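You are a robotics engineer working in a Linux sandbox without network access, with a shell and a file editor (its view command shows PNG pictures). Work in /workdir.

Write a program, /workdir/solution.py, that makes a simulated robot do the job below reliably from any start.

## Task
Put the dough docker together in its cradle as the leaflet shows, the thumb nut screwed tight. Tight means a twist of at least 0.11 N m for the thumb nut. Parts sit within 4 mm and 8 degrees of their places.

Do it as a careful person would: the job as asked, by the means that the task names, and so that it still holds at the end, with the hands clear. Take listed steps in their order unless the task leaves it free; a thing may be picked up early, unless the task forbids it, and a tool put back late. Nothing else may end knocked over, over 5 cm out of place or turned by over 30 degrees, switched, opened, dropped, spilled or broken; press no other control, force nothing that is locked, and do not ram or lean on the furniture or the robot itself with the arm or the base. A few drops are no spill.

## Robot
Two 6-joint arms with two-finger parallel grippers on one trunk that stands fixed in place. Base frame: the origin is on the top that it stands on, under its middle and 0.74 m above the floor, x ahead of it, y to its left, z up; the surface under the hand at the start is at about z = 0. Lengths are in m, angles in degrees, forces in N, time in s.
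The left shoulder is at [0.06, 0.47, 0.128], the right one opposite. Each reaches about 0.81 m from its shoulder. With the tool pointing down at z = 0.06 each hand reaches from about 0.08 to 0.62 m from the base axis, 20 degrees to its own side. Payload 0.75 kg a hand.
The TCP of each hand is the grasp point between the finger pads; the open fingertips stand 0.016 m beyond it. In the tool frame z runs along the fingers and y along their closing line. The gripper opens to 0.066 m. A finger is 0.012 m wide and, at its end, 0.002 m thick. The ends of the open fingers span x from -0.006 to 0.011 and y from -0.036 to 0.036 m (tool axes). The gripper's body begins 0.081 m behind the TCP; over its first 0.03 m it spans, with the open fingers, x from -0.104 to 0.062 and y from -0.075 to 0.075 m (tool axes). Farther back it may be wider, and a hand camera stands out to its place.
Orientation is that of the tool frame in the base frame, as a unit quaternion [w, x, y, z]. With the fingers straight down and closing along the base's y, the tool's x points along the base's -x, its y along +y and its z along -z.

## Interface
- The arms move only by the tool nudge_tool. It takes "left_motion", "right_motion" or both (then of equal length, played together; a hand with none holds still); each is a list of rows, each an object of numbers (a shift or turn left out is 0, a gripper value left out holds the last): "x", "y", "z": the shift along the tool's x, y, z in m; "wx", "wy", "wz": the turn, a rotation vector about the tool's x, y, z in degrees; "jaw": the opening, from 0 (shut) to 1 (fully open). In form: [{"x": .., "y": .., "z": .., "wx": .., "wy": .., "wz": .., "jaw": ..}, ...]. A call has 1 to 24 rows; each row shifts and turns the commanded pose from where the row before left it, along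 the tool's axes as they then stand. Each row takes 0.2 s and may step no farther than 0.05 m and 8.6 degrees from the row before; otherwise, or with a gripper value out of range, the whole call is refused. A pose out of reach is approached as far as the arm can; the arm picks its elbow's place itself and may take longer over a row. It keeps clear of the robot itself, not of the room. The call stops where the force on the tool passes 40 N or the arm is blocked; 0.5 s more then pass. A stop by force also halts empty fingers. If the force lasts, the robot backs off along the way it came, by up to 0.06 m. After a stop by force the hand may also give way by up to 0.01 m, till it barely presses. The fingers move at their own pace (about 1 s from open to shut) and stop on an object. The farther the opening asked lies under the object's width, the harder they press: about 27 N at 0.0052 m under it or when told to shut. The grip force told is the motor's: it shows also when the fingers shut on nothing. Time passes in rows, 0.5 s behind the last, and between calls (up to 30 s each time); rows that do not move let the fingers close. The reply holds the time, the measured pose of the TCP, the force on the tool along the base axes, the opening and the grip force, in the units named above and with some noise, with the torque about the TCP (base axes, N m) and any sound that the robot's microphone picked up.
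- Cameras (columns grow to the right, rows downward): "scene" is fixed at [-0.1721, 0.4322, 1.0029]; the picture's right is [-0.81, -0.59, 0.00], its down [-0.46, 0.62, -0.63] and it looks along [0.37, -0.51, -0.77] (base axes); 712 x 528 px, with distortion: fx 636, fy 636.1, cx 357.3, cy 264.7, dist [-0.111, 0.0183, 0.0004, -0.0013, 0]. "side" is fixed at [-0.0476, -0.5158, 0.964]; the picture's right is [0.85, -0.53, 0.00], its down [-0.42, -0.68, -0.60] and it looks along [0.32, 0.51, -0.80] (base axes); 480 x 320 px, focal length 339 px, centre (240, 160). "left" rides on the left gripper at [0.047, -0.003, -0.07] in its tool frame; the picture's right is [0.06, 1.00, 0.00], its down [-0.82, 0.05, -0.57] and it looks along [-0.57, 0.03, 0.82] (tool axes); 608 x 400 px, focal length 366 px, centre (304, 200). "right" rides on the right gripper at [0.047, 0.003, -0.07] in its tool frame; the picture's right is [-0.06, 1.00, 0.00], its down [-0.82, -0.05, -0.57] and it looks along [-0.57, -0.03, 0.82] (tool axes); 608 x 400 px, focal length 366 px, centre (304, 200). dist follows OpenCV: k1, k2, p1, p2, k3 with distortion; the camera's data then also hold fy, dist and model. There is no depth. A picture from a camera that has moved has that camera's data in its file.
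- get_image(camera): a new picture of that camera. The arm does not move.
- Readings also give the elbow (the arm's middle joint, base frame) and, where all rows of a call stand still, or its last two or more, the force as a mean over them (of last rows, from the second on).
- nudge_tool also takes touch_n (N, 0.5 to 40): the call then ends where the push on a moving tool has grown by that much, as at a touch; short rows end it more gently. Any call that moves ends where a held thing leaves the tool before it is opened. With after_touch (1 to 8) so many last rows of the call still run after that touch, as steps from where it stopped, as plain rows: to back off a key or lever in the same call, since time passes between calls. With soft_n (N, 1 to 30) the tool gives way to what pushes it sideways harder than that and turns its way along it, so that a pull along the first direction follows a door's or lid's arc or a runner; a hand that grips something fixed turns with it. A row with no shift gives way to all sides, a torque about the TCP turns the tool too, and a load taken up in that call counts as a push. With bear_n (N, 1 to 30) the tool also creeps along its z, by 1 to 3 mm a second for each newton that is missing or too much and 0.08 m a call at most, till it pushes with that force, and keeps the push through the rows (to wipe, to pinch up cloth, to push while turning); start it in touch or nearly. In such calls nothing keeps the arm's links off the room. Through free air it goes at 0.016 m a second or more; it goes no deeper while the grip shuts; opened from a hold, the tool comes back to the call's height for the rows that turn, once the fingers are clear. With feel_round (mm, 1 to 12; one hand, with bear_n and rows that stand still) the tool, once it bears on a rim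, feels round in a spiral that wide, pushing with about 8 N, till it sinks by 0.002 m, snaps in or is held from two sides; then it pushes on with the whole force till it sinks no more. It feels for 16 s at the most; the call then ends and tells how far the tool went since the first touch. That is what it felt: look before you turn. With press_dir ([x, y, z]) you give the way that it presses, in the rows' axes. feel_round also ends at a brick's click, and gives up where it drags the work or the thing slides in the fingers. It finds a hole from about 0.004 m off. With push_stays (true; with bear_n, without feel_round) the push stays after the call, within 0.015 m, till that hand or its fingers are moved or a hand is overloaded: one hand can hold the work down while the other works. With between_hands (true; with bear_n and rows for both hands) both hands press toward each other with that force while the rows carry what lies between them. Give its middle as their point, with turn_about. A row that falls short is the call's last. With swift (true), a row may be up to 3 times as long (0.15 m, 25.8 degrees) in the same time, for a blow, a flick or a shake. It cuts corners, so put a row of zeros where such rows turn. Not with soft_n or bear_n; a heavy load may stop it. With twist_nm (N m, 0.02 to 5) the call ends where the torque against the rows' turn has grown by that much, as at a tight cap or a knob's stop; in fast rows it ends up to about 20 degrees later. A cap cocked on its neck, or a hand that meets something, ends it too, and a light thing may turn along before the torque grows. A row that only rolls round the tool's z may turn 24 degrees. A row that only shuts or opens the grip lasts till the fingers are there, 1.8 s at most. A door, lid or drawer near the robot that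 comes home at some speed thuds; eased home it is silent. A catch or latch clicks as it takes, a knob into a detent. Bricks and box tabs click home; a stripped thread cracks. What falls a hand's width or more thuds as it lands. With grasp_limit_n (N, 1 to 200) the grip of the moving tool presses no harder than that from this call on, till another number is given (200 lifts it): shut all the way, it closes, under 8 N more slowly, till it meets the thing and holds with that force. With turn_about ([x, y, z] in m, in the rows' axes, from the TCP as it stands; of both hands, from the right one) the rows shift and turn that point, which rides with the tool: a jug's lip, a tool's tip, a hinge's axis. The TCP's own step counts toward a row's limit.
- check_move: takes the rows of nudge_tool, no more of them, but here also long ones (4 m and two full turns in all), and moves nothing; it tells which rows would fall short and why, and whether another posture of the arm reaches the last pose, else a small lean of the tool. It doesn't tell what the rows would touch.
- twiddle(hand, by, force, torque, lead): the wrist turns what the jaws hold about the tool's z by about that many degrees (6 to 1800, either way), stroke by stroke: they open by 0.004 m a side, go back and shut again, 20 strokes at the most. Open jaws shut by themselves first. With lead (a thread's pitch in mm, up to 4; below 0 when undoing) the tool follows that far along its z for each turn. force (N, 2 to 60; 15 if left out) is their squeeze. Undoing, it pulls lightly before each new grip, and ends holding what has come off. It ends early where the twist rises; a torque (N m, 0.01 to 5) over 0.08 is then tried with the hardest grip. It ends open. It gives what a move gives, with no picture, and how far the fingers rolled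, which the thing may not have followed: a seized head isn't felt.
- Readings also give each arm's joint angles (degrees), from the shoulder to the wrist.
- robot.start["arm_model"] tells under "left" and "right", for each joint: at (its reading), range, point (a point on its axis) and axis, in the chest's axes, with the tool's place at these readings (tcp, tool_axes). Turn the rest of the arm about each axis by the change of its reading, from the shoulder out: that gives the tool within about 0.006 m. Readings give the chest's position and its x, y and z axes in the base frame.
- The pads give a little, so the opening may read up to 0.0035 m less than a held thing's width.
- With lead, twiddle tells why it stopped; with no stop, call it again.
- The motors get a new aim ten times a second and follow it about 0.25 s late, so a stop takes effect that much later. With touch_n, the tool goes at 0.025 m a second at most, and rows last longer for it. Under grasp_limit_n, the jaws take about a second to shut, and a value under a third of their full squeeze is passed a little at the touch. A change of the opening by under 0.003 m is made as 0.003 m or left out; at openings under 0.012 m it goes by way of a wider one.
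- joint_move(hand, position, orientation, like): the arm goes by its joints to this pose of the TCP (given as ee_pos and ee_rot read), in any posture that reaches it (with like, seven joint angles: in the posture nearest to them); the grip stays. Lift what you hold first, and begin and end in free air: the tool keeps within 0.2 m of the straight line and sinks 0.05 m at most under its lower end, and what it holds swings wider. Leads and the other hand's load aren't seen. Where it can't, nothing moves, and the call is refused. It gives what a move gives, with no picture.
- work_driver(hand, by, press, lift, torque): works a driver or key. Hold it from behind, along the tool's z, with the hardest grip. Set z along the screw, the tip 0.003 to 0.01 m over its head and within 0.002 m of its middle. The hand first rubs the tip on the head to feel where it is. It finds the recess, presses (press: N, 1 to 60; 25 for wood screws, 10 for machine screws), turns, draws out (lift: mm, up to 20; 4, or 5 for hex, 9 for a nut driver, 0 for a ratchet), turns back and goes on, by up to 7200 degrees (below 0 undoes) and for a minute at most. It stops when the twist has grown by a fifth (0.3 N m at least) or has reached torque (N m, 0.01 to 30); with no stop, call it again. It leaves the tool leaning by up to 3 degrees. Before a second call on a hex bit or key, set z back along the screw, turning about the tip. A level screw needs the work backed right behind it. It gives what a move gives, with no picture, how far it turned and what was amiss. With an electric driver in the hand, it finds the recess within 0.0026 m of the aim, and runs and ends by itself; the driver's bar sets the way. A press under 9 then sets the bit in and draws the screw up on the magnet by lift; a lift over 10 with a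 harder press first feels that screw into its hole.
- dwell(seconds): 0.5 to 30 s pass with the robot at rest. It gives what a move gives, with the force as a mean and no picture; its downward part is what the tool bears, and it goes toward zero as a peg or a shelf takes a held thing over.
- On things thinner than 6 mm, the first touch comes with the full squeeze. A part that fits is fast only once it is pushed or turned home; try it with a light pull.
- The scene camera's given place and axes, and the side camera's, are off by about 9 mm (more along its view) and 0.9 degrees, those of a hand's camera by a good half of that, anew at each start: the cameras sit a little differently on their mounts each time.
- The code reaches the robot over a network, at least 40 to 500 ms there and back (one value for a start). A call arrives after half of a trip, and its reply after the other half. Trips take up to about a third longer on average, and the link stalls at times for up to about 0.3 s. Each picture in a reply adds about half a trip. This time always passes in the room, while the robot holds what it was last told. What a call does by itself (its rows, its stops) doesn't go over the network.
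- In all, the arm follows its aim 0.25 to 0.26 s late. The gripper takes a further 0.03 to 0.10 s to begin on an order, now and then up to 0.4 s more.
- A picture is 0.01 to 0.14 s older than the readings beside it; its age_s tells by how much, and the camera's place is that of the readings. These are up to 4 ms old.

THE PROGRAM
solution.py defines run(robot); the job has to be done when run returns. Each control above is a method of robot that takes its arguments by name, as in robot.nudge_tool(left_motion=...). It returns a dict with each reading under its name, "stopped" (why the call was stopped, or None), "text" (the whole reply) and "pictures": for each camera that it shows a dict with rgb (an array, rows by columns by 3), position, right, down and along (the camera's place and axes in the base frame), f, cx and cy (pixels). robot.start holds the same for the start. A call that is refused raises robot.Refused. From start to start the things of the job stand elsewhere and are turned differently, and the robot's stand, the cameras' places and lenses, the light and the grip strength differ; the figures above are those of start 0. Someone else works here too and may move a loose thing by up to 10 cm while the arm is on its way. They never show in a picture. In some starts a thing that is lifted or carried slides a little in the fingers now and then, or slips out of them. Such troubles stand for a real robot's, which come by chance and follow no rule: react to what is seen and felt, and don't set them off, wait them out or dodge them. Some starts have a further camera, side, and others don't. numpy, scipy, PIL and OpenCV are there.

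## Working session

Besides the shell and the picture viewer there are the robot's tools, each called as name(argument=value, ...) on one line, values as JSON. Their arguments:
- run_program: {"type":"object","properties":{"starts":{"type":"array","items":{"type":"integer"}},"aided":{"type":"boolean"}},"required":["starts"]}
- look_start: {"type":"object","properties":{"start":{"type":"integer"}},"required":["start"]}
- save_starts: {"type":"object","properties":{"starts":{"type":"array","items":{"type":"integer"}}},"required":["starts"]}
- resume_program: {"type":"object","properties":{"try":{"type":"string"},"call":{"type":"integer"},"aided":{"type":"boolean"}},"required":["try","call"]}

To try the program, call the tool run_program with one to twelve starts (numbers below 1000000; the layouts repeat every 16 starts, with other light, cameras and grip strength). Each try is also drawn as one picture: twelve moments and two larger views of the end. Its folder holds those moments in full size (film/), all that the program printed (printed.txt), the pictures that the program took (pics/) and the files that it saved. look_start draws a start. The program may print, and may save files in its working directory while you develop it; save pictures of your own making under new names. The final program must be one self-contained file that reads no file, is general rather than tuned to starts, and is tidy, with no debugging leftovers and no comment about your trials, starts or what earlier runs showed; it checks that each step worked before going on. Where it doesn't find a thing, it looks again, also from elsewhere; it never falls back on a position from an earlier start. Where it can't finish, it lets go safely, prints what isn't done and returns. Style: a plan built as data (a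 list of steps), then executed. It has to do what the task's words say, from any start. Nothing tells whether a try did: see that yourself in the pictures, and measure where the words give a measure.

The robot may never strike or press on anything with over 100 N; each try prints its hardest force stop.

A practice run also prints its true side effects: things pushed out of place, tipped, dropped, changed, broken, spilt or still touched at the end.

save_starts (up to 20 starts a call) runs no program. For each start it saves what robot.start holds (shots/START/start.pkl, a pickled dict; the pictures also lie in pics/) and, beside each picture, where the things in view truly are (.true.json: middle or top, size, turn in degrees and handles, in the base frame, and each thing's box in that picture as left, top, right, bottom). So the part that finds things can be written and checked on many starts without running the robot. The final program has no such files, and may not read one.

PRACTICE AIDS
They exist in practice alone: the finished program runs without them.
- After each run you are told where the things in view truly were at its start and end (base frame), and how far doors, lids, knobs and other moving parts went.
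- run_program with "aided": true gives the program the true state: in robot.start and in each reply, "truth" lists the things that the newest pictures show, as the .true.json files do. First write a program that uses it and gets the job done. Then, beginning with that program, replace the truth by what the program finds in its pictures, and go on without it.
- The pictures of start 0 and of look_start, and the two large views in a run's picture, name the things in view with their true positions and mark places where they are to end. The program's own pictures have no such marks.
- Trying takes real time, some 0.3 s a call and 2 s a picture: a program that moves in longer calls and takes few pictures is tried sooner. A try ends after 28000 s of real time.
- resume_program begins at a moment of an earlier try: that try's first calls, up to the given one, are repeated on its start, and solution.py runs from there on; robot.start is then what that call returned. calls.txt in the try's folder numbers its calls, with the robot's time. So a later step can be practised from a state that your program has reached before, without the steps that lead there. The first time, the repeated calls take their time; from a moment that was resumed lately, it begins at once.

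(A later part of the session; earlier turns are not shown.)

```bash
cd /workdir && cat src/c_arm.py src/d_scene.py
```

```text
# ---------------------------------------------------------------- the arms

def finger_corners(width, side):
    """Points whose hull holds one finger, in the tool frame."""
    points = [(0, 0.07, 0.065)]
    for depth in (0, 0.02, 0.04, 0.06):
        half = 0.005 + 0.366 * depth
        points += [(half, 0, depth), (-half, 0.09 * depth, depth), (0.004, 0.003 + 0.25 * depth, depth)]
    return np.array([[PAD_X + x, side * (width / 2 + y), FINGERTIP - depth] for x, y, depth in points])


class Arm:
    """One arm: its readings, what is known of their errors, and its moves."""

    def __init__(self, robot, side):
        self.robot, self.side = robot, side
        self.mirror = np.array([1, 1 if side == 'left' else -1, 1])
        self.shoulder = SHOULDER * self.mirror
        self.camera_place = CAMERA_PLACE * self.mirror
        self.camera_axes = rot(rotvec(CAMERA_AXES * self.mirror[:, None] * self.mirror[[1, 0, 2]]))
        self.error, self.camera_shift, self.cast = np.zeros(12), np.zeros(3), np.zeros(2)
        self.bias, self.reading_offsets = np.zeros(6), [np.zeros(3)]
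        self.home = self.solve(np.array([0.27, 0.47, 0.27]) * self.mirror, pointing(0))
        self.aim = self.held = None
        self.note(robot.start)

    def note(self, reply):
        w, x, y, z = reply[f'{self.side}_ee_rot']
        self.read_place = np.array(reply[f'{self.side}_ee_pos'])
        self.q = joint_angles(self.read_place - np.median(self.reading_offsets, 0) - self.shoulder,
                              Rotation.from_quat([x, y, z, w]).as_matrix())
        self.joints, self.width = list(reply[f'{self.side}_joint angles']), reply[f'{self.side}_grip_width']
        self.force = np.array(reply[f'{self.side}_wrist_force'])
        self.torque = np.array(reply[f'{self.side}_wrist_torque'])

    def pose(self, q=None):
        """Where the TCP truly is, and the tool's axes."""
        _, _, tcp, axes = links((self.q if q is None else q) + self.error[:6])
        return tcp + self.shoulder + self.error[6:9], axes

    def solve(self, tcp, axes):
        return joint_angles(tcp - self.shoulder - self.error[6:9], axes) - self.error[:6]

    @staticmethod
    def allows(q):
        return ((q > JOINT_LOW) & (q < JOINT_HIGH)).all(-1)

    def stretch_to(self, tcp, axes):
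        """Joint angles for a pose; the tool leans outward as far as it must to get there."""
        for _ in range(40):
            q = self.solve(tcp, axes)
            if q[2] > JOINT_LOW[2] + 0.1 and q[4] < JOINT_HIGH[4] - 0.02:
                break
            axes = rot(0.025 * unit(np.cross(axes[:, 2], tcp - self.shoulder))) @ axes
        return q

    def heading(self, point):
        return np.degrees(np.arctan2(point[1] - self.shoulder[1], point[0] - self.shoulder[0]))

    # Moves

    def take_aim(self):
        """Command the pose that the arm has, since the last command is not known at the start or after a stop."""
        tcp, axes = links(self.q - sag(self.q))[2:]
        x, y, z, w = Rotation.from_matrix(axes).as_quat().tolist()
        self.note(self.robot.joint_move(hand=self.side, position=(tcp + self.shoulder).tolist(),
                                        orientation=[w, x, y, z], like=self.joints))
        self.aim = tcp, axes

    def accept(self, reply):
        self.note(reply)
        if reply['stopped']:
            self.aim = None
            raise Trouble(f"the {self.side} arm stopped: {reply['stopped']}")

    def play(self, rows, **options):
        for first in range(0, len(rows), 24):
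            self.accept(self.robot.nudge_tool(**{f'{self.side}_motion': rows[first:first + 24]}, **options))

    def rows_to(self, q):
        (start, axes), self.aim = self.aim, links(q)[2:]
        shift, twist = self.aim[0] - start, rotvec(axes.T @ self.aim[1])
        count = int(max(norm(shift) / 0.049, norm(twist) / np.radians(8.5))) + 1
        steps = [np.r_[shift @ axes @ rot(twist * i / count), np.degrees(twist)] / count for i in range(count)]
        return [dict(zip(('x', 'y', 'z', 'wx', 'wy', 'wz'), step.tolist())) for step in steps]

    def follow(self, path, learn=False):
        """Drive through joint angles, making up for the joints' sag and, while they move, their friction."""
        if self.aim is None:
            self.take_aim()
        rows, last = [], self.q
        for q in path:
            way = np.clip((q - last) / np.radians(0.1), -1, 1)
            way, last = way * (abs(way) > 0.6), q
            rows += self.rows_to(q - sag(q) - self.bias + FRICTION * way)
        self.play(rows + [{'x': 0.0}] + self.rows_to(last - sag(last) - self.bias))
        if learn:
            self.bias = np.clip(self.bias + 0.4 * (self.q - last) * (way != 0), -0.012, 0.012)
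        if norm(self.pose()[0] - self.pose(last)[0]) > 0.015:
            raise Trouble(f'the {self.side} arm is held up')

    def travel(self, corners):
        """Go from corner to corner in joint space, pausing at each so as not to cut it."""
        path = []
        for start, end in zip([self.q, *corners], corners):
            path += [*joint_line(start, end, 0.028), end]
        self.follow(path)

    def line(self, tcp, axes, step=0.012, learn=False):
        """Move straight; gives how far off the TCP has come to rest."""
        start, start_axes = self.pose()
        twist = rotvec(start_axes.T @ axes)
        count = int(max(norm(tcp - start) / step, norm(twist) / 0.1)) + 1
        shares = np.arange(1, count + 1)[:, None] / count
        self.follow(self.solve(start + shares * (tcp - start), start_axes @ rot(shares * twist)), learn)
        return self.pose()[0] - tcp

    def settle(self, tcp, axes, across=0.001, along=0.0015, tries=12):
        """Repeat a small move in free air until the TCP rests close enough."""
        for _ in range(tries):
            miss = (self.pose()[0] - tcp) @ axes
            if norm(miss[:2]) < across and abs(miss[2]) < along:
                return
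            self.line(tcp, axes, learn=True)
            across, along = across * 1.05, along * 1.05

    def roll(self, angle, step, **options):
        """Turn the tool about its own axis, in degrees; gives whether a rising twist ended the turn."""
        if self.aim is None:
            self.take_aim()
        count = int(np.ceil(abs(angle) / step))
        self.aim = self.aim[0], self.aim[1] @ turn(2, np.radians(angle))
        try:
            self.play([{'wz': float(angle / count)}] * count, **options)
        except Trouble as stop:
            if 'torque grew' not in str(stop):
                raise
        return self.aim is None

    def twist(self):
        """The torque against a turn to the right, as the mean of some readings."""
        torques = []
        for _ in range(4):
            self.play([{'x': 0.0}])
            torques.append(-self.torque @ self.pose()[1][:, 2])
        return np.mean(torques)

    def jaws(self, width):
        if not width or abs(width - self.width) > 0.002:
            self.play([{'jaw': float(min(width / OPENING, 1))}])

    def holds(self, width):
        """Whether the shut fingers are as far apart as a thing is wide."""
        return -0.0045 < self.width - width < 0.002

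    def release(self, opening):
        """Open the fingers; gives where the part was."""
        part, self.held = self.held.moved(*self.pose()), None
        self.jaws(opening)
        return part

    # The hand camera

    def mount(self):
        """The camera's true place and axes in the tool frame."""
        twist, pivot = rot(self.error[9:]), np.array([PAD_X, 0, FINGERTIP])
        return pivot + twist @ (self.camera_place + self.camera_shift - pivot), twist @ self.camera_axes

    def camera(self, q):
        (tcp, axes), (place, lens) = self.pose(q), self.mount()
        return tcp + axes @ place, axes @ lens

    def look(self):
        view = View(self.robot.get_image(camera=self.side)['pictures'][self.side])
        axes = view.axes @ self.camera_axes.T
        tcp = view.eye - axes @ self.camera_place
        self.reading_offsets.append(self.read_place - tcp)
        view.arm, view.q, view.grip = self, joint_angles(tcp - self.shoulder, axes), self.width
        return self.register(view)

    def register(self, view):
        """Bring a view up to date with the calibration, and leave the fingers out of it."""
        view.eye, view.axes = self.mount()
        view.free, view.cast = np.ones_like(view.free), self.cast
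        for side in (-1, 1):
            view.hide(finger_corners(view.grip, side))
        view.eye, view.axes = self.camera(view.q)
        return view

    def clear_of_held(self, view):
        """The view without what the held part covers."""
        view = copy.copy(self.register(view))
        if self.held:
            held = self.held.moved(*self.pose(view.q))
            view.hide(Solid(held.centre, held.axes, np.add(SHAPES[held.kind], 0.002)).corners())
        return view

    def in_tool_frame(self, view):
        view = copy.copy(view)
        view.eye, view.axes = self.mount()
        return view

    def calibrate_camera(self, views):
        """Find the camera's place from the open fingers, which alone stay dark in all views, and its cast."""
        still = self.in_tool_frame(views[0])
        shade = np.percentile([view.soft.max(2) for view in views], 80, axis=0).clip(35, 100)
        still.soft, still.free = np.dstack([shade.astype(np.float32)] * 3), np.ones_like(still.free)
        shifts = lattice(*[np.linspace(-0.013, 0.013, 5)] * 2, np.linspace(-0.03, 0.03, 9)) @ still.axes.T
        guesses = [Part('fingers', shift, np.eye(3)) for shift in shifts]
        fingers = max((fit([still], guess, (1, 1, 1), 0.003, (10, 6, 4, 2, 1, 1)) for guess in guesses),
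                      key=lambda part: part.quality)
        if fingers.quality < 0.75:
            raise Trouble(f'the {self.side} camera does not show the fingers')
        pivot = np.array([PAD_X, 0, FINGERTIP])
        self.camera_shift = self.camera_shift - (fingers.centre + fingers.axes @ pivot - pivot)
        casts = [cast for cast in (self.register(view).wood_cast() for view in views) if cast is not None]
        self.cast = np.median(casts, 0) if casts else self.cast

    def measure_held(self, view):
        """Find the held part in the fingers, where it may have slid or turned."""
        views, held = [self.in_tool_frame(view)], self.held
        spread = (1, 0.0005, 0.002)
        found = fit(views, held, spread)
        if found.quality < 0.75:
            guesses = [Part(held.kind, held.centre, turn(1, np.radians(tilt)) @ held.axes @ turn(2, np.radians(spin)))
                       for tilt in (0, 12, -12, 25, -25, 40, -40) for spin in (range(0, 30, 6) if held.kind == 'wheel' else [0])]
            shifts = lattice(np.arange(-0.01, 0.0101, 0.001), [0], np.arange(-0.008, 0.0081, 0.002))
            slid = max((fit(views, start, spread, 0.2) for start in scan(views, guesses, shifts, 12)), key=lambda part: part.quality)
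            found = slid if slid.quality > found.quality + 0.08 else found
        if found.quality < 0.5:
            raise Trouble(f'the {held.kind} does not show in the fingers')
        self.held = found
# ---------------------------------------------------------------- the scene

@dataclass(eq=False)
class Solid:
    """A box (three half sizes) or a cylinder (radius and half height)."""
    centre: np.ndarray
    axes: np.ndarray
    half: tuple

    def gap(self, points):
        local = abs((points - self.centre) @ self.axes)
        if len(self.half) == 2:
            local = np.stack([norm(local[..., :2]), local[..., 2]], -1)
        beyond = local - self.half
        return norm(np.maximum(beyond, 0)) + np.minimum(beyond.max(-1), 0)

    def corners(self):
        if len(self.half) == 2:
            local = np.vstack([ring(self.half[0], end * self.half[1], 12)[0] for end in (-1, 1)])
        else:
            local = lattice(*[(-1, 1)] * 3) * self.half
        return self.centre + local @ self.axes.T


def rod(start, end, radius):
    return Solid((start + end) / 2, upright(unit(end - start)), (radius, norm(end - start) / 2))


@dataclass(eq=False)
class Mark:
    """A thing at rest and the sightings of it: arm, joint angles and its place in the camera's frame."""
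    part: Part
    sightings: list = field(default_factory=list)
    clearest: float = 0.0
    top: np.ndarray = field(default_factory=lambda: 1e-3 * UP)
    doubts: int = 0
    anchor: np.ndarray = None

    def add(self, view, part):
        self.sightings.append((view.arm, view.q, (part.centre - view.eye) @ view.axes))
        clarity = view.scale(part.centre) * (part.quality * part.shown) ** 3
        if clarity > self.clearest:
            axes = swing(part.normal, UP * np.sign(part.normal[2])) @ part.axes if part.flat else part.axes
            self.clearest, self.part = clarity, Part(part.kind, self.part.centre, axes, part.quality, part.shown)
        if part.kind == 'nut':
            self.top = self.top + top_of(view, part)
        self.part, self.doubts = self.part.facing(self.top), 0


class Scene:
    """The work, the loose parts and, from the sightings of both, the arms' calibration."""

    def __init__(self, arms):
        self.arms = arms
        self.marks, self.loose, self.stack = [], [], []
        self.board = self.foot = self.tip = None

    # Geometry

    def floor(self, points, margin=0.005):
        if self.board is None:
            return np.full(np.shape(points)[:-1], BOARD_TOP)
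        local = (points - self.board.centre) @ self.board.axes
        return BOARD_TOP * (abs(local[..., :2]) < BOARD_HALF + margin).all(-1)

    def on_axle(self, height):
        return self.foot + (self.tip - self.foot) * height / TIP_HEIGHT

    @property
    def stack_top(self):
        return COLLAR_TOP + sum(2 * SHAPES[kind][1] for kind in self.stack)

    def frame(self):
        """The docker as it stands, with its cradle."""
        axes, heights = self.board.axes, COLLAR_TOP + np.cumsum([0] + [2 * SHAPES[kind][1] for kind in self.stack])

        def at(along, height):
            return self.foot + axes @ [along, 0, height]

        return [Solid(at(0.0225, 0.024), axes, (0.041, 0.019, 0.010)), Solid(at(0.148, 0.06), axes, (0.015, 0.0215, 0.047)),
                rod(at(0.047, 0.02), at(0.047, 0.1), 0.005), rod(at(0.047, HANDLE_HEIGHT), at(0.08, HANDLE_HEIGHT), 0.005),
                rod(at(0.08, HANDLE_HEIGHT), at(0.2, HANDLE_HEIGHT), 0.014), rod(self.on_axle(0.02), self.tip, AXLE_RADIUS)
                ] + [rod(self.on_axle(low), self.on_axle(high), SHAPES[kind][0])
                     for kind, low, high in zip(self.stack, heights, heights[1:])]

    def obstacles(self, ignore=None):
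        """All that stands over the table and the board."""
        foot, lean = self.foot + self.board.axes[:, 0] * LEAFLET_FOOT, self.board.axes @ turn(1, np.radians(30))
        return self.frame() + [Solid(foot + lean @ [0.05, 0, 0.15], lean, (0.05, 0.45, 0.2)), rod(0 * UP, 0.5 * UP, 0.05)] + [
            Solid(mark.part.centre, mark.part.axes, SHAPES[mark.part.kind]) for mark in self.loose if mark is not ignore]

    def ground(self):
        return [Solid(self.board.centre - UP * BOARD_TOP, self.board.axes, (*(BOARD_HALF + 0.001), BOARD_TOP)),
                Solid(-UP, np.eye(3), (2, 2, 1))]

    def rest(self, kind, place):
        """The floor under a part about here, and the leans that it may have apart from lying flat."""
        floor, reach = float(self.floor(place)), SHAPES[kind][0] + 0.015
        if self.board is None:
            return floor, ()
        at_edge = self.floor(place, reach) != self.floor(place, -reach / 2)
        propped = at_edge or any(0.008 < solid.gap(place) < reach for solid in self.obstacles())
        return floor, ((15, 30) if kind == 'wheel' else (25, 50, 90)) if propped else () if kind == 'wheel' else (90,)

    def settled(self, part):
        """Where a part comes to rest that is let go just over the floor: on a face, or on its side."""
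        on_side = abs(part.normal[2]) < 0.4
        normal = unit(part.normal * ([1, 1, 0] if on_side else UP))
        height = self.floor(part.centre) + SHAPES[part.kind][0 if on_side else 1]
        return Part(part.kind, np.r_[part.centre[:2], height], swing(part.normal, normal) @ part.axes)

    def may_hold_parts(self, point):
        reachable = any(norm(point - arm.shoulder) < 0.72 for arm in self.arms) and norm(point[:2]) > 0.07 and point[0] > -0.05
        return reachable and (self.foot is None or (point - self.foot) @ self.board.axes[:, 0] < LEAFLET_FOOT)

    # Calibration

    def expected(self, mark):
        """What is known of a mark's place apart from its sightings: a point and its spread."""
        part, spread = mark.part, np.array([1.0, 1.0, 0.0005])
        if part.flat and self.board is not None:
            height = self.floor(part.centre) + SHAPES[part.kind][1]
        else:
            height, spread[2] = 0.017, 0.008
        if mark.anchor is None:
            return np.r_[part.centre[:2], height], spread
        return np.r_[mark.anchor[:2], height], np.minimum(spread, [0.001, 0.001, 1])

    def adjust(self, rounds=2):
        """Find the arms' errors and the marks' places that agree best with all sightings."""
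        owner = np.repeat(np.arange(len(self.marks)), [len(mark.sightings) for mark in self.marks])
        if not len(owner):
            return
        seers, q, local = map(np.array, zip(*[sighting for mark in self.marks for sighting in mark.sightings]))
        expected, spread = map(np.array, zip(*map(self.expected, self.marks)))
        whiten = np.array([upright(unit(ray)).T / (np.array([[0.002], [0.002], [0.03]]) * norm(ray) + 0.0002) for ray in local])
        trust, faith = np.ones(len(owner)), np.ones(len(self.marks))

        def misfit(errors):
            eyes, axes = np.zeros((len(q), 3)), np.zeros((len(q), 3, 3))
            for arm, error in zip(self.arms, errors.reshape(len(self.arms), -1)):
                arm.error = error * ERROR_SPREAD
                eyes[seers == arm], axes[seers == arm] = arm.camera(q[seers == arm])
            points = (eyes + (axes @ local[..., None])[..., 0])[..., None]
            roots, firm = whiten @ axes.swapaxes(1, 2) * trust[:, None, None], faith[:, None] / spread
            weights = roots.swapaxes(1, 2) @ roots
            left, right = np.eye(3) * firm[:, None] ** 2, (expected * firm ** 2)[..., None]
            np.add.at(left, owner, weights)
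            np.add.at(right, owner, weights @ points)
            places = np.linalg.solve(left, right)
            return (roots @ (places[owner] - points))[..., 0], (places[..., 0] - expected) * firm, places[..., 0]

        def residuals(errors):
            return np.concatenate([*(block.ravel() for block in misfit(errors)[:2]), errors])

        errors = np.concatenate([arm.error / ERROR_SPREAD for arm in self.arms])
        for _ in range(rounds):
            for _ in range(3):
                sighted, known, _ = misfit(errors)
                trust, faith = [1 / np.hypot(1, norm(off) / weight / 2.5) for off, weight in ((sighted, trust), (known, faith))]
            base = residuals(errors)
            slopes = np.column_stack([residuals(errors + step) - base for step in np.eye(len(errors)) * 1e-3]) * 1e3
            errors = errors - np.linalg.lstsq(slopes, base, rcond=None)[0]
        for mark, place in zip(self.marks, misfit(errors)[2]):
            mark.part.centre = place

    def sketch(self, views):
        """Calibrate afresh on the parts, matching each view to the others by their common shift."""
        self.marks = []
        for view in views:
            found = [part for part in self.detect(view.arm.register(view)) if part.quality > 0.75]
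            pairs = [(part, mark, mark.part.centre - part.centre) for part in found for mark in self.marks
                     if mark.part.kind == part.kind and norm(mark.part.centre - part.centre) < 0.06]
            offsets = np.array([np.zeros(3)] + [pair[2] for pair in pairs])[:, :2]
            support = np.exp(-(norm(offsets[:, None] - offsets[1:]) / 0.015) ** 2).sum(1) - (norm(offsets) / 0.04) ** 2
            for part in found:
                near = [mark for seen, mark, offset in pairs if seen is part and norm(offset[:2] - offsets[support.argmax()]) < 0.018]
                self.enter(view, part, near[0] if near else None)
            self.adjust(3)

    def enter(self, view, part, mark=None):
        if mark is None:
            mark = Mark(copy.copy(part))
            self.marks.append(mark)
        mark.add(view, part)
        return mark

    # Finding things

    def detect(self, view, known=()):
        """The parts in a view: those that are expected there, and what else has their colour and outline."""
        found = []

        def consider(part):
            if part.quality > 0.65 and part.shown > 0.7 and has_its_colour(view, part) and self.may_hold_parts(part.centre):
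                found.append(part)

        for part in known:
            consider(fit([view], part, (1, 1, 0.003)))
        for kind in SHAPES:
            for pixel in blobs(view, kind):
                place = view.on_plane(pixel, 0.018)
                taken = any(part.quality > 0.75 and norm(view.project(part.centre) - pixel) < SHAPES[part.kind][0] * view.scale(place)
                            for part in found)
                if self.may_hold_parts(place) and not taken:
                    consider(locate([view], kind, pixel, *self.rest(kind, place)))
        found.sort(key=lambda part: -part.quality)
        return [part for i, part in enumerate(found) if not any(overlap(part, other) for other in found[:i])]

    def observe(self, view):
        """Take in the parts that a view shows, and forget those that it should show but does not."""
        view = view.arm.clear_of_held(view)
        for solid in self.frame():
            view.hide(solid.corners())
        shown = {mark: view.sees(view.project(Solid(mark.part.centre, mark.part.axes, SHAPES[mark.part.kind]).corners())).mean()
                 for mark in self.loose}
        seen = {}
        for part in self.detect(view, [mark.part for mark in self.loose if shown[mark] > 0.5]):
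            sight = unit(part.centre - view.eye)
            same = [mark for mark in self.loose if mark.part.kind == part.kind and overlap(mark.part, part)
                    and norm(np.cross(mark.part.centre - part.centre, sight)) < 0.004]
            mark = self.enter(view, part, same[0] if same else None)
            seen[mark] = part
        for mark in set(shown) - set(seen):
            sight = view.eye - mark.part.centre
            mark.doubts += shown[mark] > 0.95 and norm(sight) < 0.3 and abs(unit(sight) @ mark.part.normal) > 0.6
            mark.doubts += 2 * any(overlap(mark.part, part) for part in seen.values() if part.quality > 0.8)
        self.loose = [mark for mark in dict.fromkeys([*self.loose, *seen]) if mark.doubts < 2]
        return seen

    def find_board(self, views):
        """Find the board by the views' vote on where wood lies, then by its edges. The frame stands across it."""
        views = [view.arm.register(view) for view in views]
        places = lattice(np.arange(0, 0.75, 0.003), np.arange(-0.6, 0.6, 0.003), [BOARD_TOP]).reshape(250, -1, 3)
        votes = 0
        for view in views:
            pixels = view.project(places)
            votes = votes + view.sees(pixels) * np.where(view.wood(view.sample(pixels)), 1, -1)
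        labels, count = ndimage.label(ndimage.binary_opening(votes > 0, iterations=2))
        if not count:
            raise Trouble('no board was seen')
        middle, sides, angle = cv2.minAreaRect(places[labels == np.bincount(labels[labels > 0]).argmax()][:, :2].astype(np.float32))
        axes = turn(2, np.radians(angle + 90 * (sides[0] > sides[1])))
        axes = axes @ turn(2, np.pi * (axes[:2, 0] @ middle < 0))
        board = fit(views, Part('board', np.r_[middle, BOARD_TOP], axes), (1, 1, 1e-4), 1e-4, (12, 8, 5, 3, 2, 2))
        if board.quality < 0.6 * min(board.shown, 0.6):
            raise Trouble("the board's edges were not found")
        self.board = board
        self.foot = (board.centre - board.axes[:, 0] * BOARD_MIDDLE) * [1, 1, 0]
        self.tip = self.foot + UP * TIP_HEIGHT

    def find_tip(self, views):
        """Measure the axle's tip, which moves as the frame rocks in its cradle."""
        guess = Part('tip', self.tip, upright(unit(self.tip - self.foot)))
        shifts = lattice(*[np.arange(-0.015, 0.0151, 0.0006)] * 2, np.arange(-0.004, 0.0041, 0.002))
        tip = max((fit(views, start, (1, 1, 0.001), 0.01, (2, 1.5, 1, 1)) for start in scan(views, [guess], shifts, 6)),
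                  key=lambda part: part.quality)
        if tip.quality < 0.55:
            raise Trouble("the axle's tip was not found")
        self.tip = tip.centre
        return tip

    def on_stack(self, view, kind, height, place=None):
        """The part of a kind that a view shows on the axle at about this height, or None."""
        guesses = [Part(kind, self.on_axle(height) if place is None else place, self.board.axes @ turn(2, np.radians(spin)))
                   for spin in (range(0, 30, 5) if kind == 'wheel' else [0])]
        shifts = lattice(*[np.arange(-1, 1.01, 0.1) * (0.003 + 0.05 * height)] * 2, [0])
        parts = [fit([view], start, (1, 1, 0.004)) for start in scan([view], guesses, shifts, 4)]
        parts = [part for part in parts if part.quality > 0.5 and abs(part.centre[2] - height) < 0.006 and has_its_colour(view, part)]
        return max(parts, key=lambda part: part.quality, default=None)


def overlap(one, other):
    return norm(one.centre - other.centre) < 0.5 * (SHAPES[one.kind][0] + SHAPES[other.kind][0])
```

```bash
cd /workdir && cat src/e_plan.py
```

```text
# ---------------------------------------------------------------- choosing poses and ways

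def hand_spheres(opening, held=None):
    """Spheres (x, y, z, radius) in the tool frame that cover the hand and what it holds."""
    spheres = [(x, y, -0.096, 0.02) for x in (-0.015, 0.015) for y in np.linspace(-0.062, 0.062, 9)]
    spheres += [(0.051, y, -0.08, 0.017) for y in (-0.013, 0, 0.013)] + [(0.04, 0, -0.107, 0.025)]
    spheres += [(x, y, -0.115, 0.024) for x in (-0.048, -0.068, -0.087) for y in (-0.006, 0.006)]
    spheres += [(0, 0, z, 0.05) for z in (-0.14, -0.17, -0.2)]
    for depth in (0.0017, 0.005, 0.009, 0.0145, 0.021, 0.029, 0.039, 0.052, 0.068, 0.085):
        radius, half = 0.0015 + 0.125 * depth, min(0.005 + 0.366 * depth, 0.03)
        spheres += [(PAD_X + x * (half - radius), y * (opening / 2 + radius), FINGERTIP - depth, radius + 0.03 * depth)
                    for x in (-1, 0, 1) for y in (-1, 1)]
    if held:
        radius, half = SHAPES[held.kind]
        points = np.vstack([spokes(12), spokes(6) / 2]) * (radius - half)
        spheres += [(*point, half) for point in held.centre + points @ held.axes.T]
    return np.array(spheres)


def room(arm, q, spheres, solids):
    """The least gap between the solids and the hand or forearm, at each set of joint angles."""
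    elbow, wrist, tcp, axes = links(q + arm.error[:6])
    forearm = wrist[..., None, :] + (elbow - wrist)[..., None, :] * np.linspace(0.12, 1, 7)[:, None]
    points = np.concatenate([tcp[..., None, :] + spheres[:, :3] @ axes.swapaxes(-1, -2), forearm], -2)
    points, radii = points + arm.shoulder + arm.error[6:9], np.r_[spheres[:, 3], [0.045] * 7]
    least = np.full(q.shape[:-1], 0.03)
    for solid in solids:
        if (solid.gap(points[..., ::7, :]) < 0.09).any():
            least = np.minimum(least, (solid.gap(points) - radii).min(-1))
    return least


def lean_of(axes):
    return degrees_between(axes[..., 2], -UP)


def stage_of(held, at_hand):
    """How often a part that is held like this has to be laid down before it can be threaded."""
    tilt = degrees_between(held.normal, -UP)
    tilt = tilt if held.kind == 'nut' else min(tilt, 180 - tilt)
    return 2 if tilt > 98 or abs(held.normal[1]) > 0.7 else int(tilt > 10 or not at_hand)


@dataclass(eq=False)
class Pose:
    """A pose of a hand at work, and what speaks against it."""
    arm: Arm
    tcp: np.ndarray
    axes: np.ndarray
    cost: float
    opening: float
    width: float = 0.0

    def back(self, distance):
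        return self.tcp - self.axes[:, 2] * distance


class Planner:
    """Chooses grasps, places to lay parts down, and free ways between them."""

    def __init__(self, scene):
        self.scene = scene

    @property
    def threader(self):
        return min(self.scene.arms, key=lambda arm: norm(self.scene.foot - arm.shoulder))

    def rank(self, arm, tcp, axes, cost, stops, opening, obstacles, limit=np.inf, slack=0.0):
        """The poses, cheapest first, that the arm reaches with room to spare at all the stops about them."""
        q = arm.solve(tcp[:, None] + stops, axes[:, None])
        cost = cost + 0.01 * lean_of(axes) + 0.15 * abs(q[:, 0, 5]) + 0.2 * abs(q[:, 0, 3])
        cost = cost + 3 * np.maximum(0.65 - q[..., 2].min(1), 0) + 3 * np.maximum(q[..., 4].max(1) - 2.03, 0)
        order = np.argsort(cost)
        order = order[(arm.allows(q - 0.02) & arm.allows(q + 0.02)).all(1)[order]]
        spheres, poses = hand_spheres(opening), []
        for batch in np.split(order, range(32, len(order), 32)):
            if not len(batch) or cost[batch[0]] > limit:
                break
            beside, below = (room(arm, q[batch], spheres, solids).min(1) for solids in (obstacles, self.scene.ground()))
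            total = cost[batch] + 5e4 * np.maximum(0.01 - beside, 0) ** 2 + 1e3 * np.maximum(0.001 - below, 0)
            poses += [Pose(arm, tcp[i], axes[i], price, opening)
                      for i, price, free in zip(batch, total, (beside > 0.001) & (below > 0.0002)) if free and price < limit]
            limit = min([limit] + [pose.cost + slack for pose in poses])
        return sorted(poses, key=lambda pose: pose.cost)

    def grasp(self, part, ignore=None, under=3, keep=None):
        """The best grasp of a part that leaves it at a stage under the given one, or None."""
        part = part if part.kind == 'nut' else part.facing(UP)
        radius, half = SHAPES[part.kind]
        spins = turn(2, np.radians(np.arange(15, 360, 30) if part.kind == 'wheel' else np.arange(0, 360, 10)))
        middle, deepest = 0.0 if part.kind == 'nut' else 0.003, min(half - 0.0012, 0.0058)
        seats = [(middle, deepest, 0), (middle, 0.002, 0.3), (middle, 0.0005, 0.6), (-0.001, deepest, 0.7), (0.007, deepest, 0.7)]
        holds = [(turn(1, np.radians(tilt)) @ DOWN, 2 * radius, seats, 0.02 * abs(tilt)) for tilt in sorted(range(-165, 181, 15), key=abs)]
        holds += [(turn(0, np.pi / 2), 2 * half, [(0.003, 0.003, 0), (0.003, -0.003, 0.6)], 1.5)]
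        obstacles, best = self.scene.obstacles(ignore), None
        for hold, width, seats, penalty in holds:
            axes = part.axes @ spins @ hold
            axes = axes[lean_of(axes) < 55]
            for arm, (across, depth, shallow), gap in itertools.product(self.scene.arms, seats, (0.012, 0.006)):
                stage, limit = stage_of(Part(part.kind, part.centre, hold.T), arm is self.threader), best.cost if best else np.inf
                cost = 2.5 * stage + penalty + shallow + 80 * (0.012 - gap) + 2 * abs(axes[:, 2, 1])
                if keep:
                    cost = cost + 0.2 * norm((axes - keep.axes).reshape(-1, 9)) + 0.5 * (arm is not keep.arm)
                if stage >= under or not (cost < limit).any():
                    continue
                tcp = part.centre - axes @ [across, 0, FINGERTIP - depth]
                stops = np.stack([axes[:, :, 2] * -back for back in (0, NEAR, STANDOFF)] + [0 * tcp + UP * LIFT], 1)
                poses = self.rank(arm, tcp, axes, cost, stops, min(width + gap, OPENING), obstacles, limit)
                if poses:
                    best, poses[0].width = poses[0], width
        return best

    def landing(self, arm):
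        """Where and how to lay the held part down so that it can be taken up again in a better way."""
        scene, (radius, half) = self.scene, SHAPES[arm.held.kind]
        held = arm.held if arm.held.kind == 'nut' else arm.held.facing(-UP)
        stage = max(stage_of(held, True), 1)
        rests = [(lean, way) for lean in np.radians((0, 22, 44) if stage == 1 else (90,)) for way in spokes(12 if lean else 1)]
        spins = turn(2, np.radians(np.arange(0, 360, 15)))
        axes = np.concatenate([upright(UP * np.cos(lean) + way * np.sin(lean)) @ spins @ held.axes.T for lean, way in rests])
        axes = np.repeat(axes[lean_of(axes) < 55], 3, 0)
        lean, drop = np.radians(degrees_between(axes @ held.normal, UP)), np.resize([0.001, 0.003, 0.006], len(axes))
        offsets = UP * (radius * np.sin(lean) + half * np.cos(lean) + drop)[:, None] - axes @ held.centre
        stops = np.stack([axes[:, :, 2] * -back for back in (0, NEAR, STANDOFF)], 1)
        obstacles = scene.obstacles()
        for spot in self.free_spots(arm, radius + 0.01 * lean.min(), obstacles):
            poses = self.rank(arm, spot + offsets, axes, 300 * drop + 3 * lean, stops, min(arm.width + 0.01, OPENING),
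                              obstacles, 3 * lean.min() + 1.4 * stage, stage - 1)
            for pose in poses[:1 if stage == 1 else 12]:
                after = self.grasp(scene.settled(held.moved(pose.tcp, pose.axes)), under=stage)
                if after and after.cost < 5 * stage - 2.5:
                    return pose
        raise Trouble(f'there is no room to lay the {held.kind} down')

    def free_spots(self, arm, radius, obstacles):
        """Level places that both this hand and the threading one reach, the roomiest and nearest first."""
        floor = self.scene.floor
        spots = lattice(np.arange(0.1, 0.5, 0.0125), np.arange(-0.4, 0.4, 0.0125), [0])
        spots = spots[floor(spots, radius + 0.02) == floor(spots, -radius - 0.006)]
        spots[:, 2] = floor(spots)
        space = np.min([solid.gap(spots + UP * up) for solid in obstacles for up in (0.005, 0.08)], 0) - radius
        beyond = sum(np.maximum(norm((spots - hand.shoulder)[:, :2]) - 0.55, 0) for hand in (arm, self.threader))
        cost = np.where(space > 0.012, 40 * np.maximum(0.05 - space, 0) + 20 * beyond + 2 * norm(spots - arm.pose()[0]), np.inf)
        for _ in range(30):
            if cost.min() < np.inf:
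                spot = spots[cost.argmin()]
                cost[norm(spots - spot) < 0.02] = np.inf
                yield spot

    def on_axle(self, arm, roll):
        """The tool's axes that set the held part square to the axle, a wheel with a pin toward the handle."""
        scene, held = self.scene, arm.held.facing(-UP)
        axle = unit(scene.tip - scene.foot)
        square = rot(np.cross(UP, axle)) @ scene.board.axes
        axes = square @ turn(2, np.radians(np.arange(0, 360, 30 if held.kind == 'wheel' else 10))) @ held.axes.T
        tcp = scene.on_axle(TIP_HEIGHT + SHAPES[held.kind][1] + HOVER) - axes @ held.centre
        drop = TIP_HEIGHT + SHAPES[held.kind][1] + HOVER - self.release_height(held)
        stops = np.tile(-axle * np.linspace(0, drop, 5)[:, None], (len(tcp), 1, 1))
        cost = 0.5 * abs(arm.solve(tcp, axes)[:, 5] - roll)
        poses = self.rank(arm, tcp, axes, cost, stops, min(arm.width + 0.008, OPENING), scene.frame()[:6])
        if not poses:
            raise Trouble('the hand cannot get over the axle')
        return poses[0]

    def release_height(self, held):
        """Where a part is let go: just over its seat, or as low as the tip lets the hand's body come."""
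        return max(self.scene.stack_top + SHAPES[held.kind][1] + 0.002, TIP_HEIGHT - 0.069 - held.centre[2])

    def vantage(self, arm, point, distance, yaw):
        """Joint angles that have a point in clear view at some distance from the camera."""
        axes = pointing(arm.heading(point) + yaw)
        for _ in range(3):
            q = arm.stretch_to(point - axes @ (arm.camera_place + np.array([-0.458, 0, 0.889]) * distance), axes)
            axes = arm.pose(q)[1]
        return q

    def in_sight(self, arm, q, point):
        ray = np.linspace(point + UP * 0.03, arm.camera(q)[0], 40)
        return all(solid.gap(ray).min() > 0.005 for solid in self.scene.frame())

    def is_free(self, arm, q, gap=0.012):
        return arm.allows(q) and room(arm, q, hand_spheres(arm.width, arm.held), self.scene.obstacles() + self.scene.ground()) > gap

    def route(self, arm, goal):
        """Corners of a short way to the goal that keeps its distance from everything."""
        spheres, solids = hand_spheres(arm.width, arm.held), self.scene.obstacles() + self.scene.ground()
        nodes = [arm.home]
        for tcp, axes in map(arm.pose, (arm.q, goal)):
            inward = unit((arm.shoulder - tcp) * [1, 1, 0])
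            places = [tcp - axes[:, 2] * back for back in (0.03, 0.07)]
            places += [np.r_[tcp[:2], height] + inward * pull for height in (0.1, 0.16, 0.225, 0.27) for pull in (0, 0.08)
                       if height > tcp[2] + 0.01]
            nodes += [arm.stretch_to(place, axes) for place in places]
        nodes = np.array([arm.q, goal] + [q for q in nodes if self.is_free(arm, q, 0.002)])
        gaps = room(arm, nodes, spheres, solids)
        queue, done = [(0.0, 0.0, True, (0,))], set()
        while queue:
            _, cost, checked, way = heapq.heappop(queue)
            if way[-1] in done:
                continue
            if not checked:
                along = room(arm, joint_line(*nodes[list(way[-2:])], 0.008), spheres, solids)
                if along.min() > min(0.014, gaps[list(way[-2:])].min() - 0.002):
                    cost += 2 * np.maximum(0.02 - along, 0).sum()
                    heapq.heappush(queue, (cost + sweep(nodes[way[-1]], goal), cost, True, way))
                continue
            if way[-1] == 1:
                return nodes[list(way[1:])]
            done.add(way[-1])
            for index in set(range(len(nodes))) - done:
                further = cost + sweep(nodes[way[-1]], nodes[index]) + 0.03
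                heapq.heappush(queue, (further + sweep(nodes[index], goal), further, False, way + (index,)))
        raise Trouble(f'the {arm.side} arm has no free way')
```

```bash
cd /workdir && cat src/f_job.py src/g_run.py
```

```text
# ---------------------------------------------------------------- the job

class Job:
    """The skills that the steps of the plan call on."""

    def __init__(self, robot):
        self.arms = [Arm(robot, side) for side in ('left', 'right')]
        self.scene = Scene(self.arms)
        self.planner = Planner(self.scene)
        self.lost_at = None
        self.surveys, self.footed = 0, False

    def go(self, arm, q):
        """Take an arm to these joint angles, and the other one out of its way first."""
        for other in self.arms:
            if other is not arm and sweep(other.q, other.home) > 0.03:
                other.travel(self.planner.route(other, other.home))
        arm.travel(self.planner.route(arm, q))

    def glance(self, arm):
        """Take a picture and bring the scene up to date; gives the view and the parts in it."""
        view = arm.look()
        seen = self.scene.observe(view)
        self.scene.adjust(1)
        return arm.register(view), seen

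    # Finding

    def survey(self):
        """Look the table over with both hands: this calibrates them and finds the board and the parts."""
        scene, views, shift = self.scene, [], 0.015 * (self.surveys % 3) * (-1) ** self.surveys
        self.surveys += 1
        for arm in self.arms:
            arm.travel([arm.home])
        for arm in self.arms:
            arm.jaws(OPENING)
            for x, y, yaw, lean in SURVEY:
                place = np.array([x + shift, shift - y, SURVEY_HEIGHT]) * arm.mirror
                arm.travel([arm.stretch_to(place, pointing(-yaw * arm.mirror[1], lean))])
                views.append(arm.look())
            arm.travel([arm.home])
            arm.calibrate_camera(views[-len(SURVEY):])
        scene.sketch(views)
        scene.find_board(views)
        scene.marks, scene.loose = [], []
        for view in views:
            scene.observe(view)
        scene.adjust(4)
        scene.find_board(views)
        for mark in scene.marks:
            mark.anchor = mark.part.centre

    def choose(self, kind):
        """A part of a kind that can be grasped: well seen ones first, and those that the stack will crowd."""
        marks = [mark for mark in self.scene.loose if mark.part.kind == kind]
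        marks.sort(key=lambda mark: (mark.part.quality < 0.75, norm(mark.part.centre - self.scene.foot)))
        return next((mark for mark in marks if self.planner.grasp(mark.part, mark)), None)

    def search(self, kind):
        """Look for a part from place after place, beginning where one was last lost."""
        scene = self.scene
        start = scene.foot if self.lost_at is None else self.lost_at * [1, 1, 0]
        points = lattice(np.arange(0.04, 0.6, 0.1), np.arange(-0.6, 0.61, 0.12), [0]) + start % [0.1, 0.12, 1] - [0.04, 0.06, 0]
        points = sorted(filter(scene.may_hold_parts, points), key=lambda point: norm(point - start))
        for yaws, point in itertools.product(((0, 60, -60), (90, -90, 140)), points):
            arms = sorted(self.arms, key=lambda arm: norm(point - arm.shoulder))
            for arm, distance, yaw in itertools.product(arms, (0.22, 0.3), yaws):
                q = self.planner.vantage(arm, point, distance, yaw)
                if self.planner.is_free(arm, q) and self.planner.in_sight(arm, q, point):
                    arm.jaws(OPENING)
                    self.go(arm, q)
                    self.glance(arm)
                    break
            mark = self.choose(kind)
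            if mark:
                return mark
        raise Trouble(f'no {kind} that can be grasped was found')

    # Picking up and laying down

    def sight(self, arm, mark, grasp):
        """Look at a part again and plan its grasp anew; gives the grasp and where the part shows from here."""
        view, seen = self.glance(arm)
        if mark not in seen:
            self.lost_at = mark.part.centre
            self.scene.loose = [other for other in self.scene.loose if other is not mark]
            raise Trouble(f'the {mark.part.kind} is not where it was')
        part = fit([view], mark.part, (1, 1, 0.001))
        part = Part(part.kind, part.centre, mark.part.axes, part.quality)
        grasp = self.planner.grasp(part, mark, keep=grasp)
        if grasp is None:
            raise Trouble(f'the {part.kind} cannot be grasped')
        return grasp, part

    def pick(self, mark):
        """Close in on a part, looking at it on the way, and lift it; gives the arm that holds it."""
        grasp, back = self.planner.grasp(mark.part, mark), STANDOFF
        if grasp is None:
            raise Trouble(f'the {mark.part.kind} cannot be grasped')
        for _ in range(6):
            arm, last = grasp.arm, grasp
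            arm.jaws(grasp.opening)
            if back == STANDOFF:
                self.go(arm, arm.solve(grasp.back(STANDOFF), grasp.axes))
            else:
                arm.line(grasp.back(NEAR), grasp.axes)
            grasp, part = self.sight(arm, mark, last)
            same = grasp.arm is arm and norm(rotvec(grasp.axes.T @ last.axes)) < 0.3 and norm(grasp.tcp - last.tcp) < 0.008
            if same and back == NEAR:
                break
            back = NEAR if same else STANDOFF
        else:
            raise Trouble(f'the {mark.part.kind} does not look the same twice')
        self.scene.loose.remove(mark)
        self.lost_at = part.centre
        self.take(arm, grasp, part)
        return arm

    def take(self, arm, grasp, part):
        arm.jaws(grasp.opening)
        arm.settle(grasp.back(0.014), grasp.axes)
        if arm.line(grasp.tcp, grasp.axes, 0.005) @ grasp.axes[:, 2] < -0.004:
            raise Trouble(f'the fingers do not get down round the {part.kind}')
        arm.settle(grasp.tcp, grasp.axes, 0.0015, 0.001, 3)
        arm.jaws(0)
        if not arm.holds(grasp.width):
            arm.jaws(grasp.opening)
            raise Trouble(f'the fingers did not close on the {part.kind}')
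        arm.held = part.seen_from(*arm.pose())
        arm.held.centre[1] = 0
        arm.line(grasp.tcp + UP * LIFT, grasp.axes)
        arm.measure_held(arm.look())

    def lay_down(self, arm):
        """Put the held part on a free spot, after a look at both; gives its mark."""
        for _ in range(4):
            pose, held = self.planner.landing(arm), arm.held
            self.go(arm, arm.solve(pose.back(STANDOFF), pose.axes))
            arm.measure_held(self.glance(arm)[0])
            spot = held.moved(pose.tcp, pose.axes).centre
            free = min(solid.gap(spot) for solid in self.scene.obstacles()) > SHAPES[held.kind][0] + 0.01
            if free and degrees_between(held.normal, arm.held.normal) < 8:
                break
        else:
            raise Trouble(f'the {held.kind} cannot be laid down')
        tcp = spot - pose.axes @ arm.held.centre
        arm.line(tcp + UP * 0.008, pose.axes)
        arm.line(tcp, pose.axes, 0.004, learn=True)
        mark = Mark(self.scene.settled(arm.release(pose.opening)))
        self.scene.marks.append(mark)
        self.scene.loose.append(mark)
        self.lost_at = spot
        arm.line(pose.back(STANDOFF), pose.axes)
        seen = self.glance(arm)[1]
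        return min((other for other in seen if other.part.kind == held.kind and norm(other.part.centre - spot) < 0.03),
                   key=lambda other: norm(other.part.centre - spot), default=mark)

    def fetch(self, kind):
        """Get a part of a kind squarely into the threading hand, laying it down in between if need be."""
        arm, mark = next((arm for arm in self.arms if arm.held), None), None
        for _ in range(5):
            if arm is None:
                arm = self.pick(mark or self.choose(kind) or self.search(kind))
            if not stage_of(arm.held, arm is self.planner.threader):
                return arm
            arm, mark = None, self.lay_down(arm)
        raise Trouble(f'the {kind} does not come to lie squarely in the hand')

    # Threading

    def line_up(self, arm, roll=0.0):
        """Measure the tip from both sides, and hold the part just over it."""
        scene, views = self.scene, []
        axes = self.planner.on_axle(arm, roll).axes
        for side in sorted((-1, 1), key=lambda side: -side * (scene.tip - arm.pose()[0]) @ axes[:, 1]):
            self.go(arm, arm.solve(scene.tip - axes @ [0.022, side * 0.04, 0.03], axes))
            views.append(arm.look())
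        arm.measure_held(views[-1])
        scene.find_tip([arm.clear_of_held(view) for view in views])
        if not scene.stack and not self.footed:
            scene.foot, self.footed = scene.tip * [1, 1, 0], True
        for _ in range(3):
            if stage_of(arm.held, True):
                raise Trouble(f'the {arm.held.kind} has turned in the fingers')
            pose, held = self.planner.on_axle(arm, arm.q[5]), arm.held
            arm.line(pose.back(0.006), pose.axes)
            arm.settle(pose.tcp, pose.axes, 0.0007)
            arm.measure_held(arm.look())
            if norm(arm.held.centre - held.centre) < 0.0008 and degrees_between(held.normal, arm.held.normal) < 4:
                return pose
        raise Trouble(f'the {held.kind} keeps sliding in the fingers')

    def lower(self, arm, pose, depths, step):
        """Lower the part from over the tip by stages; it must follow freely."""
        axle = unit(self.scene.tip - self.scene.foot)
        for depth in depths:
            if arm.line(pose.tcp - axle * (HOVER + depth), pose.axes, step) @ axle > 0.004:
                raise Trouble(f'the {arm.held.kind} does not go down the axle')

    def rise(self, arm, pose):
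        """Go back up along the axle until the fingers are clear of the tip."""
        arm.line(pose.tcp + unit(self.scene.tip - self.scene.foot) * 0.012, pose.axes)

    def inspect(self, arm, kind, height):
        """Look, from several sides if need be, for a part on the axle at a height."""
        arm.jaws(OPENING)
        for yaw in (0, 45, -45):
            axes = pointing(arm.heading(self.scene.tip) + yaw)
            self.go(arm, arm.solve(self.scene.tip - axes @ [-0.04, 0, 0.04], axes))
            part = self.scene.on_stack(arm.look(), kind, height)
            if part:
                return part
        self.lost_at = self.scene.foot
        raise Trouble(f'the {kind} does not show in its place on the axle')

    def thread(self, kind):
        scene, half = self.scene, SHAPES[kind][1]
        arm = self.fetch(kind)
        pose = self.line_up(arm)
        deepest = TIP_HEIGHT + half - self.planner.release_height(arm.held)
        try:
            self.lower(arm, pose, (0.002, 0.007, 0.012), 0.003)
            self.lower(arm, pose, np.linspace(0.012, deepest, int(deepest / 0.03) + 2)[1:], 0.006)
            arm.release(pose.opening)
        except Trouble:
            if arm.held is None or arm.holds(2 * SHAPES[kind][0]):
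                raise
            arm.release(pose.opening)
        finally:
            self.rise(arm, pose)
        self.inspect(arm, kind, scene.stack_top + half)
        scene.stack.append(kind)

    # The nut

    def start_nut(self):
        """Set the nut on the tip and give it a first turn."""
        arm = self.fetch('nut')
        pose = self.line_up(arm, WOUND_BACK)
        try:
            self.lower(arm, pose, (0.001, 0.004), 0.003)
            arm.line(pose.back(-HOVER - 0.006), pose.axes)
            arm.roll(STROKE - np.degrees(arm.q[5] - WOUND_BACK), 12, twist_nm=0.08)
        finally:
            arm.release(0.044)
            arm.line(pose.back(0.012), arm.pose()[1])
        self.inspect(arm, 'nut', NUT_STARTED)

    def grip_nut(self, arm, nut, axes):
        """Look at the nut on the axle, take hold of it and bring the frame upright; gives the nut."""
        nut, seat = self.scene.on_stack(arm.look(), 'nut', nut.centre[2], nut.centre), axes[:, 2] * 0.0102
        if nut is None:
            raise Trouble('the nut does not show under the hand')
        arm.settle(nut.centre - seat, axes, tries=4)
        arm.jaws(0)
        if not arm.holds(2 * SHAPES['nut'][0]):
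            raise Trouble('the fingers did not close on the nut')
        nut.centre[:2] = self.scene.foot[:2]
        arm.line(nut.centre - seat - UP * 0.0015, axes, 0.003)
        return nut

    def over_nut(self, arm, nut):
        """Open the hand over the nut with the wrist wound back; gives the tool's axes."""
        axes = arm.pose(np.r_[arm.solve(nut.centre, DOWN)[:5], WOUND_BACK])[1]
        arm.jaws(0.044)
        self.go(arm, arm.solve(nut.centre + UP * 0.038, axes))
        return axes

    def draw_up(self, arm):
        """Turn the seated nut on by small steps; gives whether it is tight."""
        for _ in range(6):
            arm.roll(4, 1)
            twist = arm.twist() - ROLL_FRICTION
            if twist > 1.4 * TIGHT:
                break
        return twist > 1.1 * TIGHT

    def tighten_nut(self):
        """Screw the nut down stroke by stroke until it stands the twist asked for."""
        arm = self.planner.threader
        nut = self.inspect(arm, 'nut', (NUT_STARTED + NUT_HOME) / 2)
        axes = self.over_nut(arm, nut)
        try:
            for _ in range(14):
                nut = self.grip_nut(arm, nut, axes)
                if arm.roll(STROKE, 12, twist_nm=0.08) and self.draw_up(arm):
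                    break
                arm.jaws(0.044)
                arm.roll(np.degrees(WOUND_BACK - arm.q[5]), 23)
            else:
                raise Trouble('the nut does not get tight')
        finally:
            arm.jaws(0.044)
            arm.line(arm.pose()[0] + UP * 0.035, arm.pose()[1])
        if self.inspect(arm, 'nut', NUT_HOME).centre[2] > NUT_HOME + 0.003:
            raise Trouble('the nut is stuck over its seat')

    def stand_frame(self):
        """Stand the frame upright again if the work has rocked it in its cradle."""
        arm = self.planner.threader
        for _ in range(3):
            nut = self.inspect(arm, 'nut', NUT_HOME)
            if norm((nut.centre - self.scene.foot)[:2]) < 0.002:
                return
            axes = self.over_nut(arm, nut)
            try:
                self.grip_nut(arm, nut, axes)
            finally:
                arm.jaws(0.044)
                arm.line(arm.pose()[0] + UP * 0.035, axes)

    # Ending

    def recover(self):
        """After trouble: forget a part that has left the fingers, and draw empty hands back."""
        for arm in self.arms:
            if arm.held:
                arm.jaws(0)
            if arm.held and arm.width < 0.005:
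                self.lost_at, arm.held = arm.pose()[0], None
            tcp, axes = arm.pose()
            if tcp[2] < 0.06:
                arm.line(tcp - axes[:, 2] * 0.03, axes)

    def clear(self):
        """Put down what the hands still hold, and take them away."""
        for arm in self.arms:
            if arm.held:
                self.lay_down(arm)
        for arm in self.arms:
            self.go(arm, arm.home)
# ---------------------------------------------------------------- the plan

@dataclass
class Step:
    name: str
    skill: object
    arguments: tuple = ()
    tries: int = 8


def make_plan():
    plan = [Step('find the frame and the parts', Job.survey, tries=3)]
    plan += [Step(f'thread part {place}, a {kind}', Job.thread, (kind,)) for place, kind in enumerate(STACK, 1)]
    return plan + [Step('start the thumb nut', Job.start_nut), Step('tighten the thumb nut', Job.tighten_nut, tries=4),
                   Step('stand the frame upright', Job.stand_frame, tries=2), Step('take the hands away', Job.clear)]


def perform(job, step, refused):
    """Try a step until it has worked; gives what was wrong if it has not."""
    trouble = None
    for _ in range(step.tries):
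        try:
            if trouble:
                job.recover()
            return step.skill(job, *step.arguments)
        except (Trouble, refused) as error:
            trouble = str(error)
            print(f'{step.name}: {trouble}')
    return trouble


def run(robot):
    job, plan = Job(robot), make_plan()
    for index, step in enumerate(plan):
        if perform(job, step, robot.Refused):
            print('Not done:', '; '.join(step.name for step in plan[index:]))
            perform(job, plan[-1], robot.Refused)
            return
    print('The dough docker is assembled.')
```

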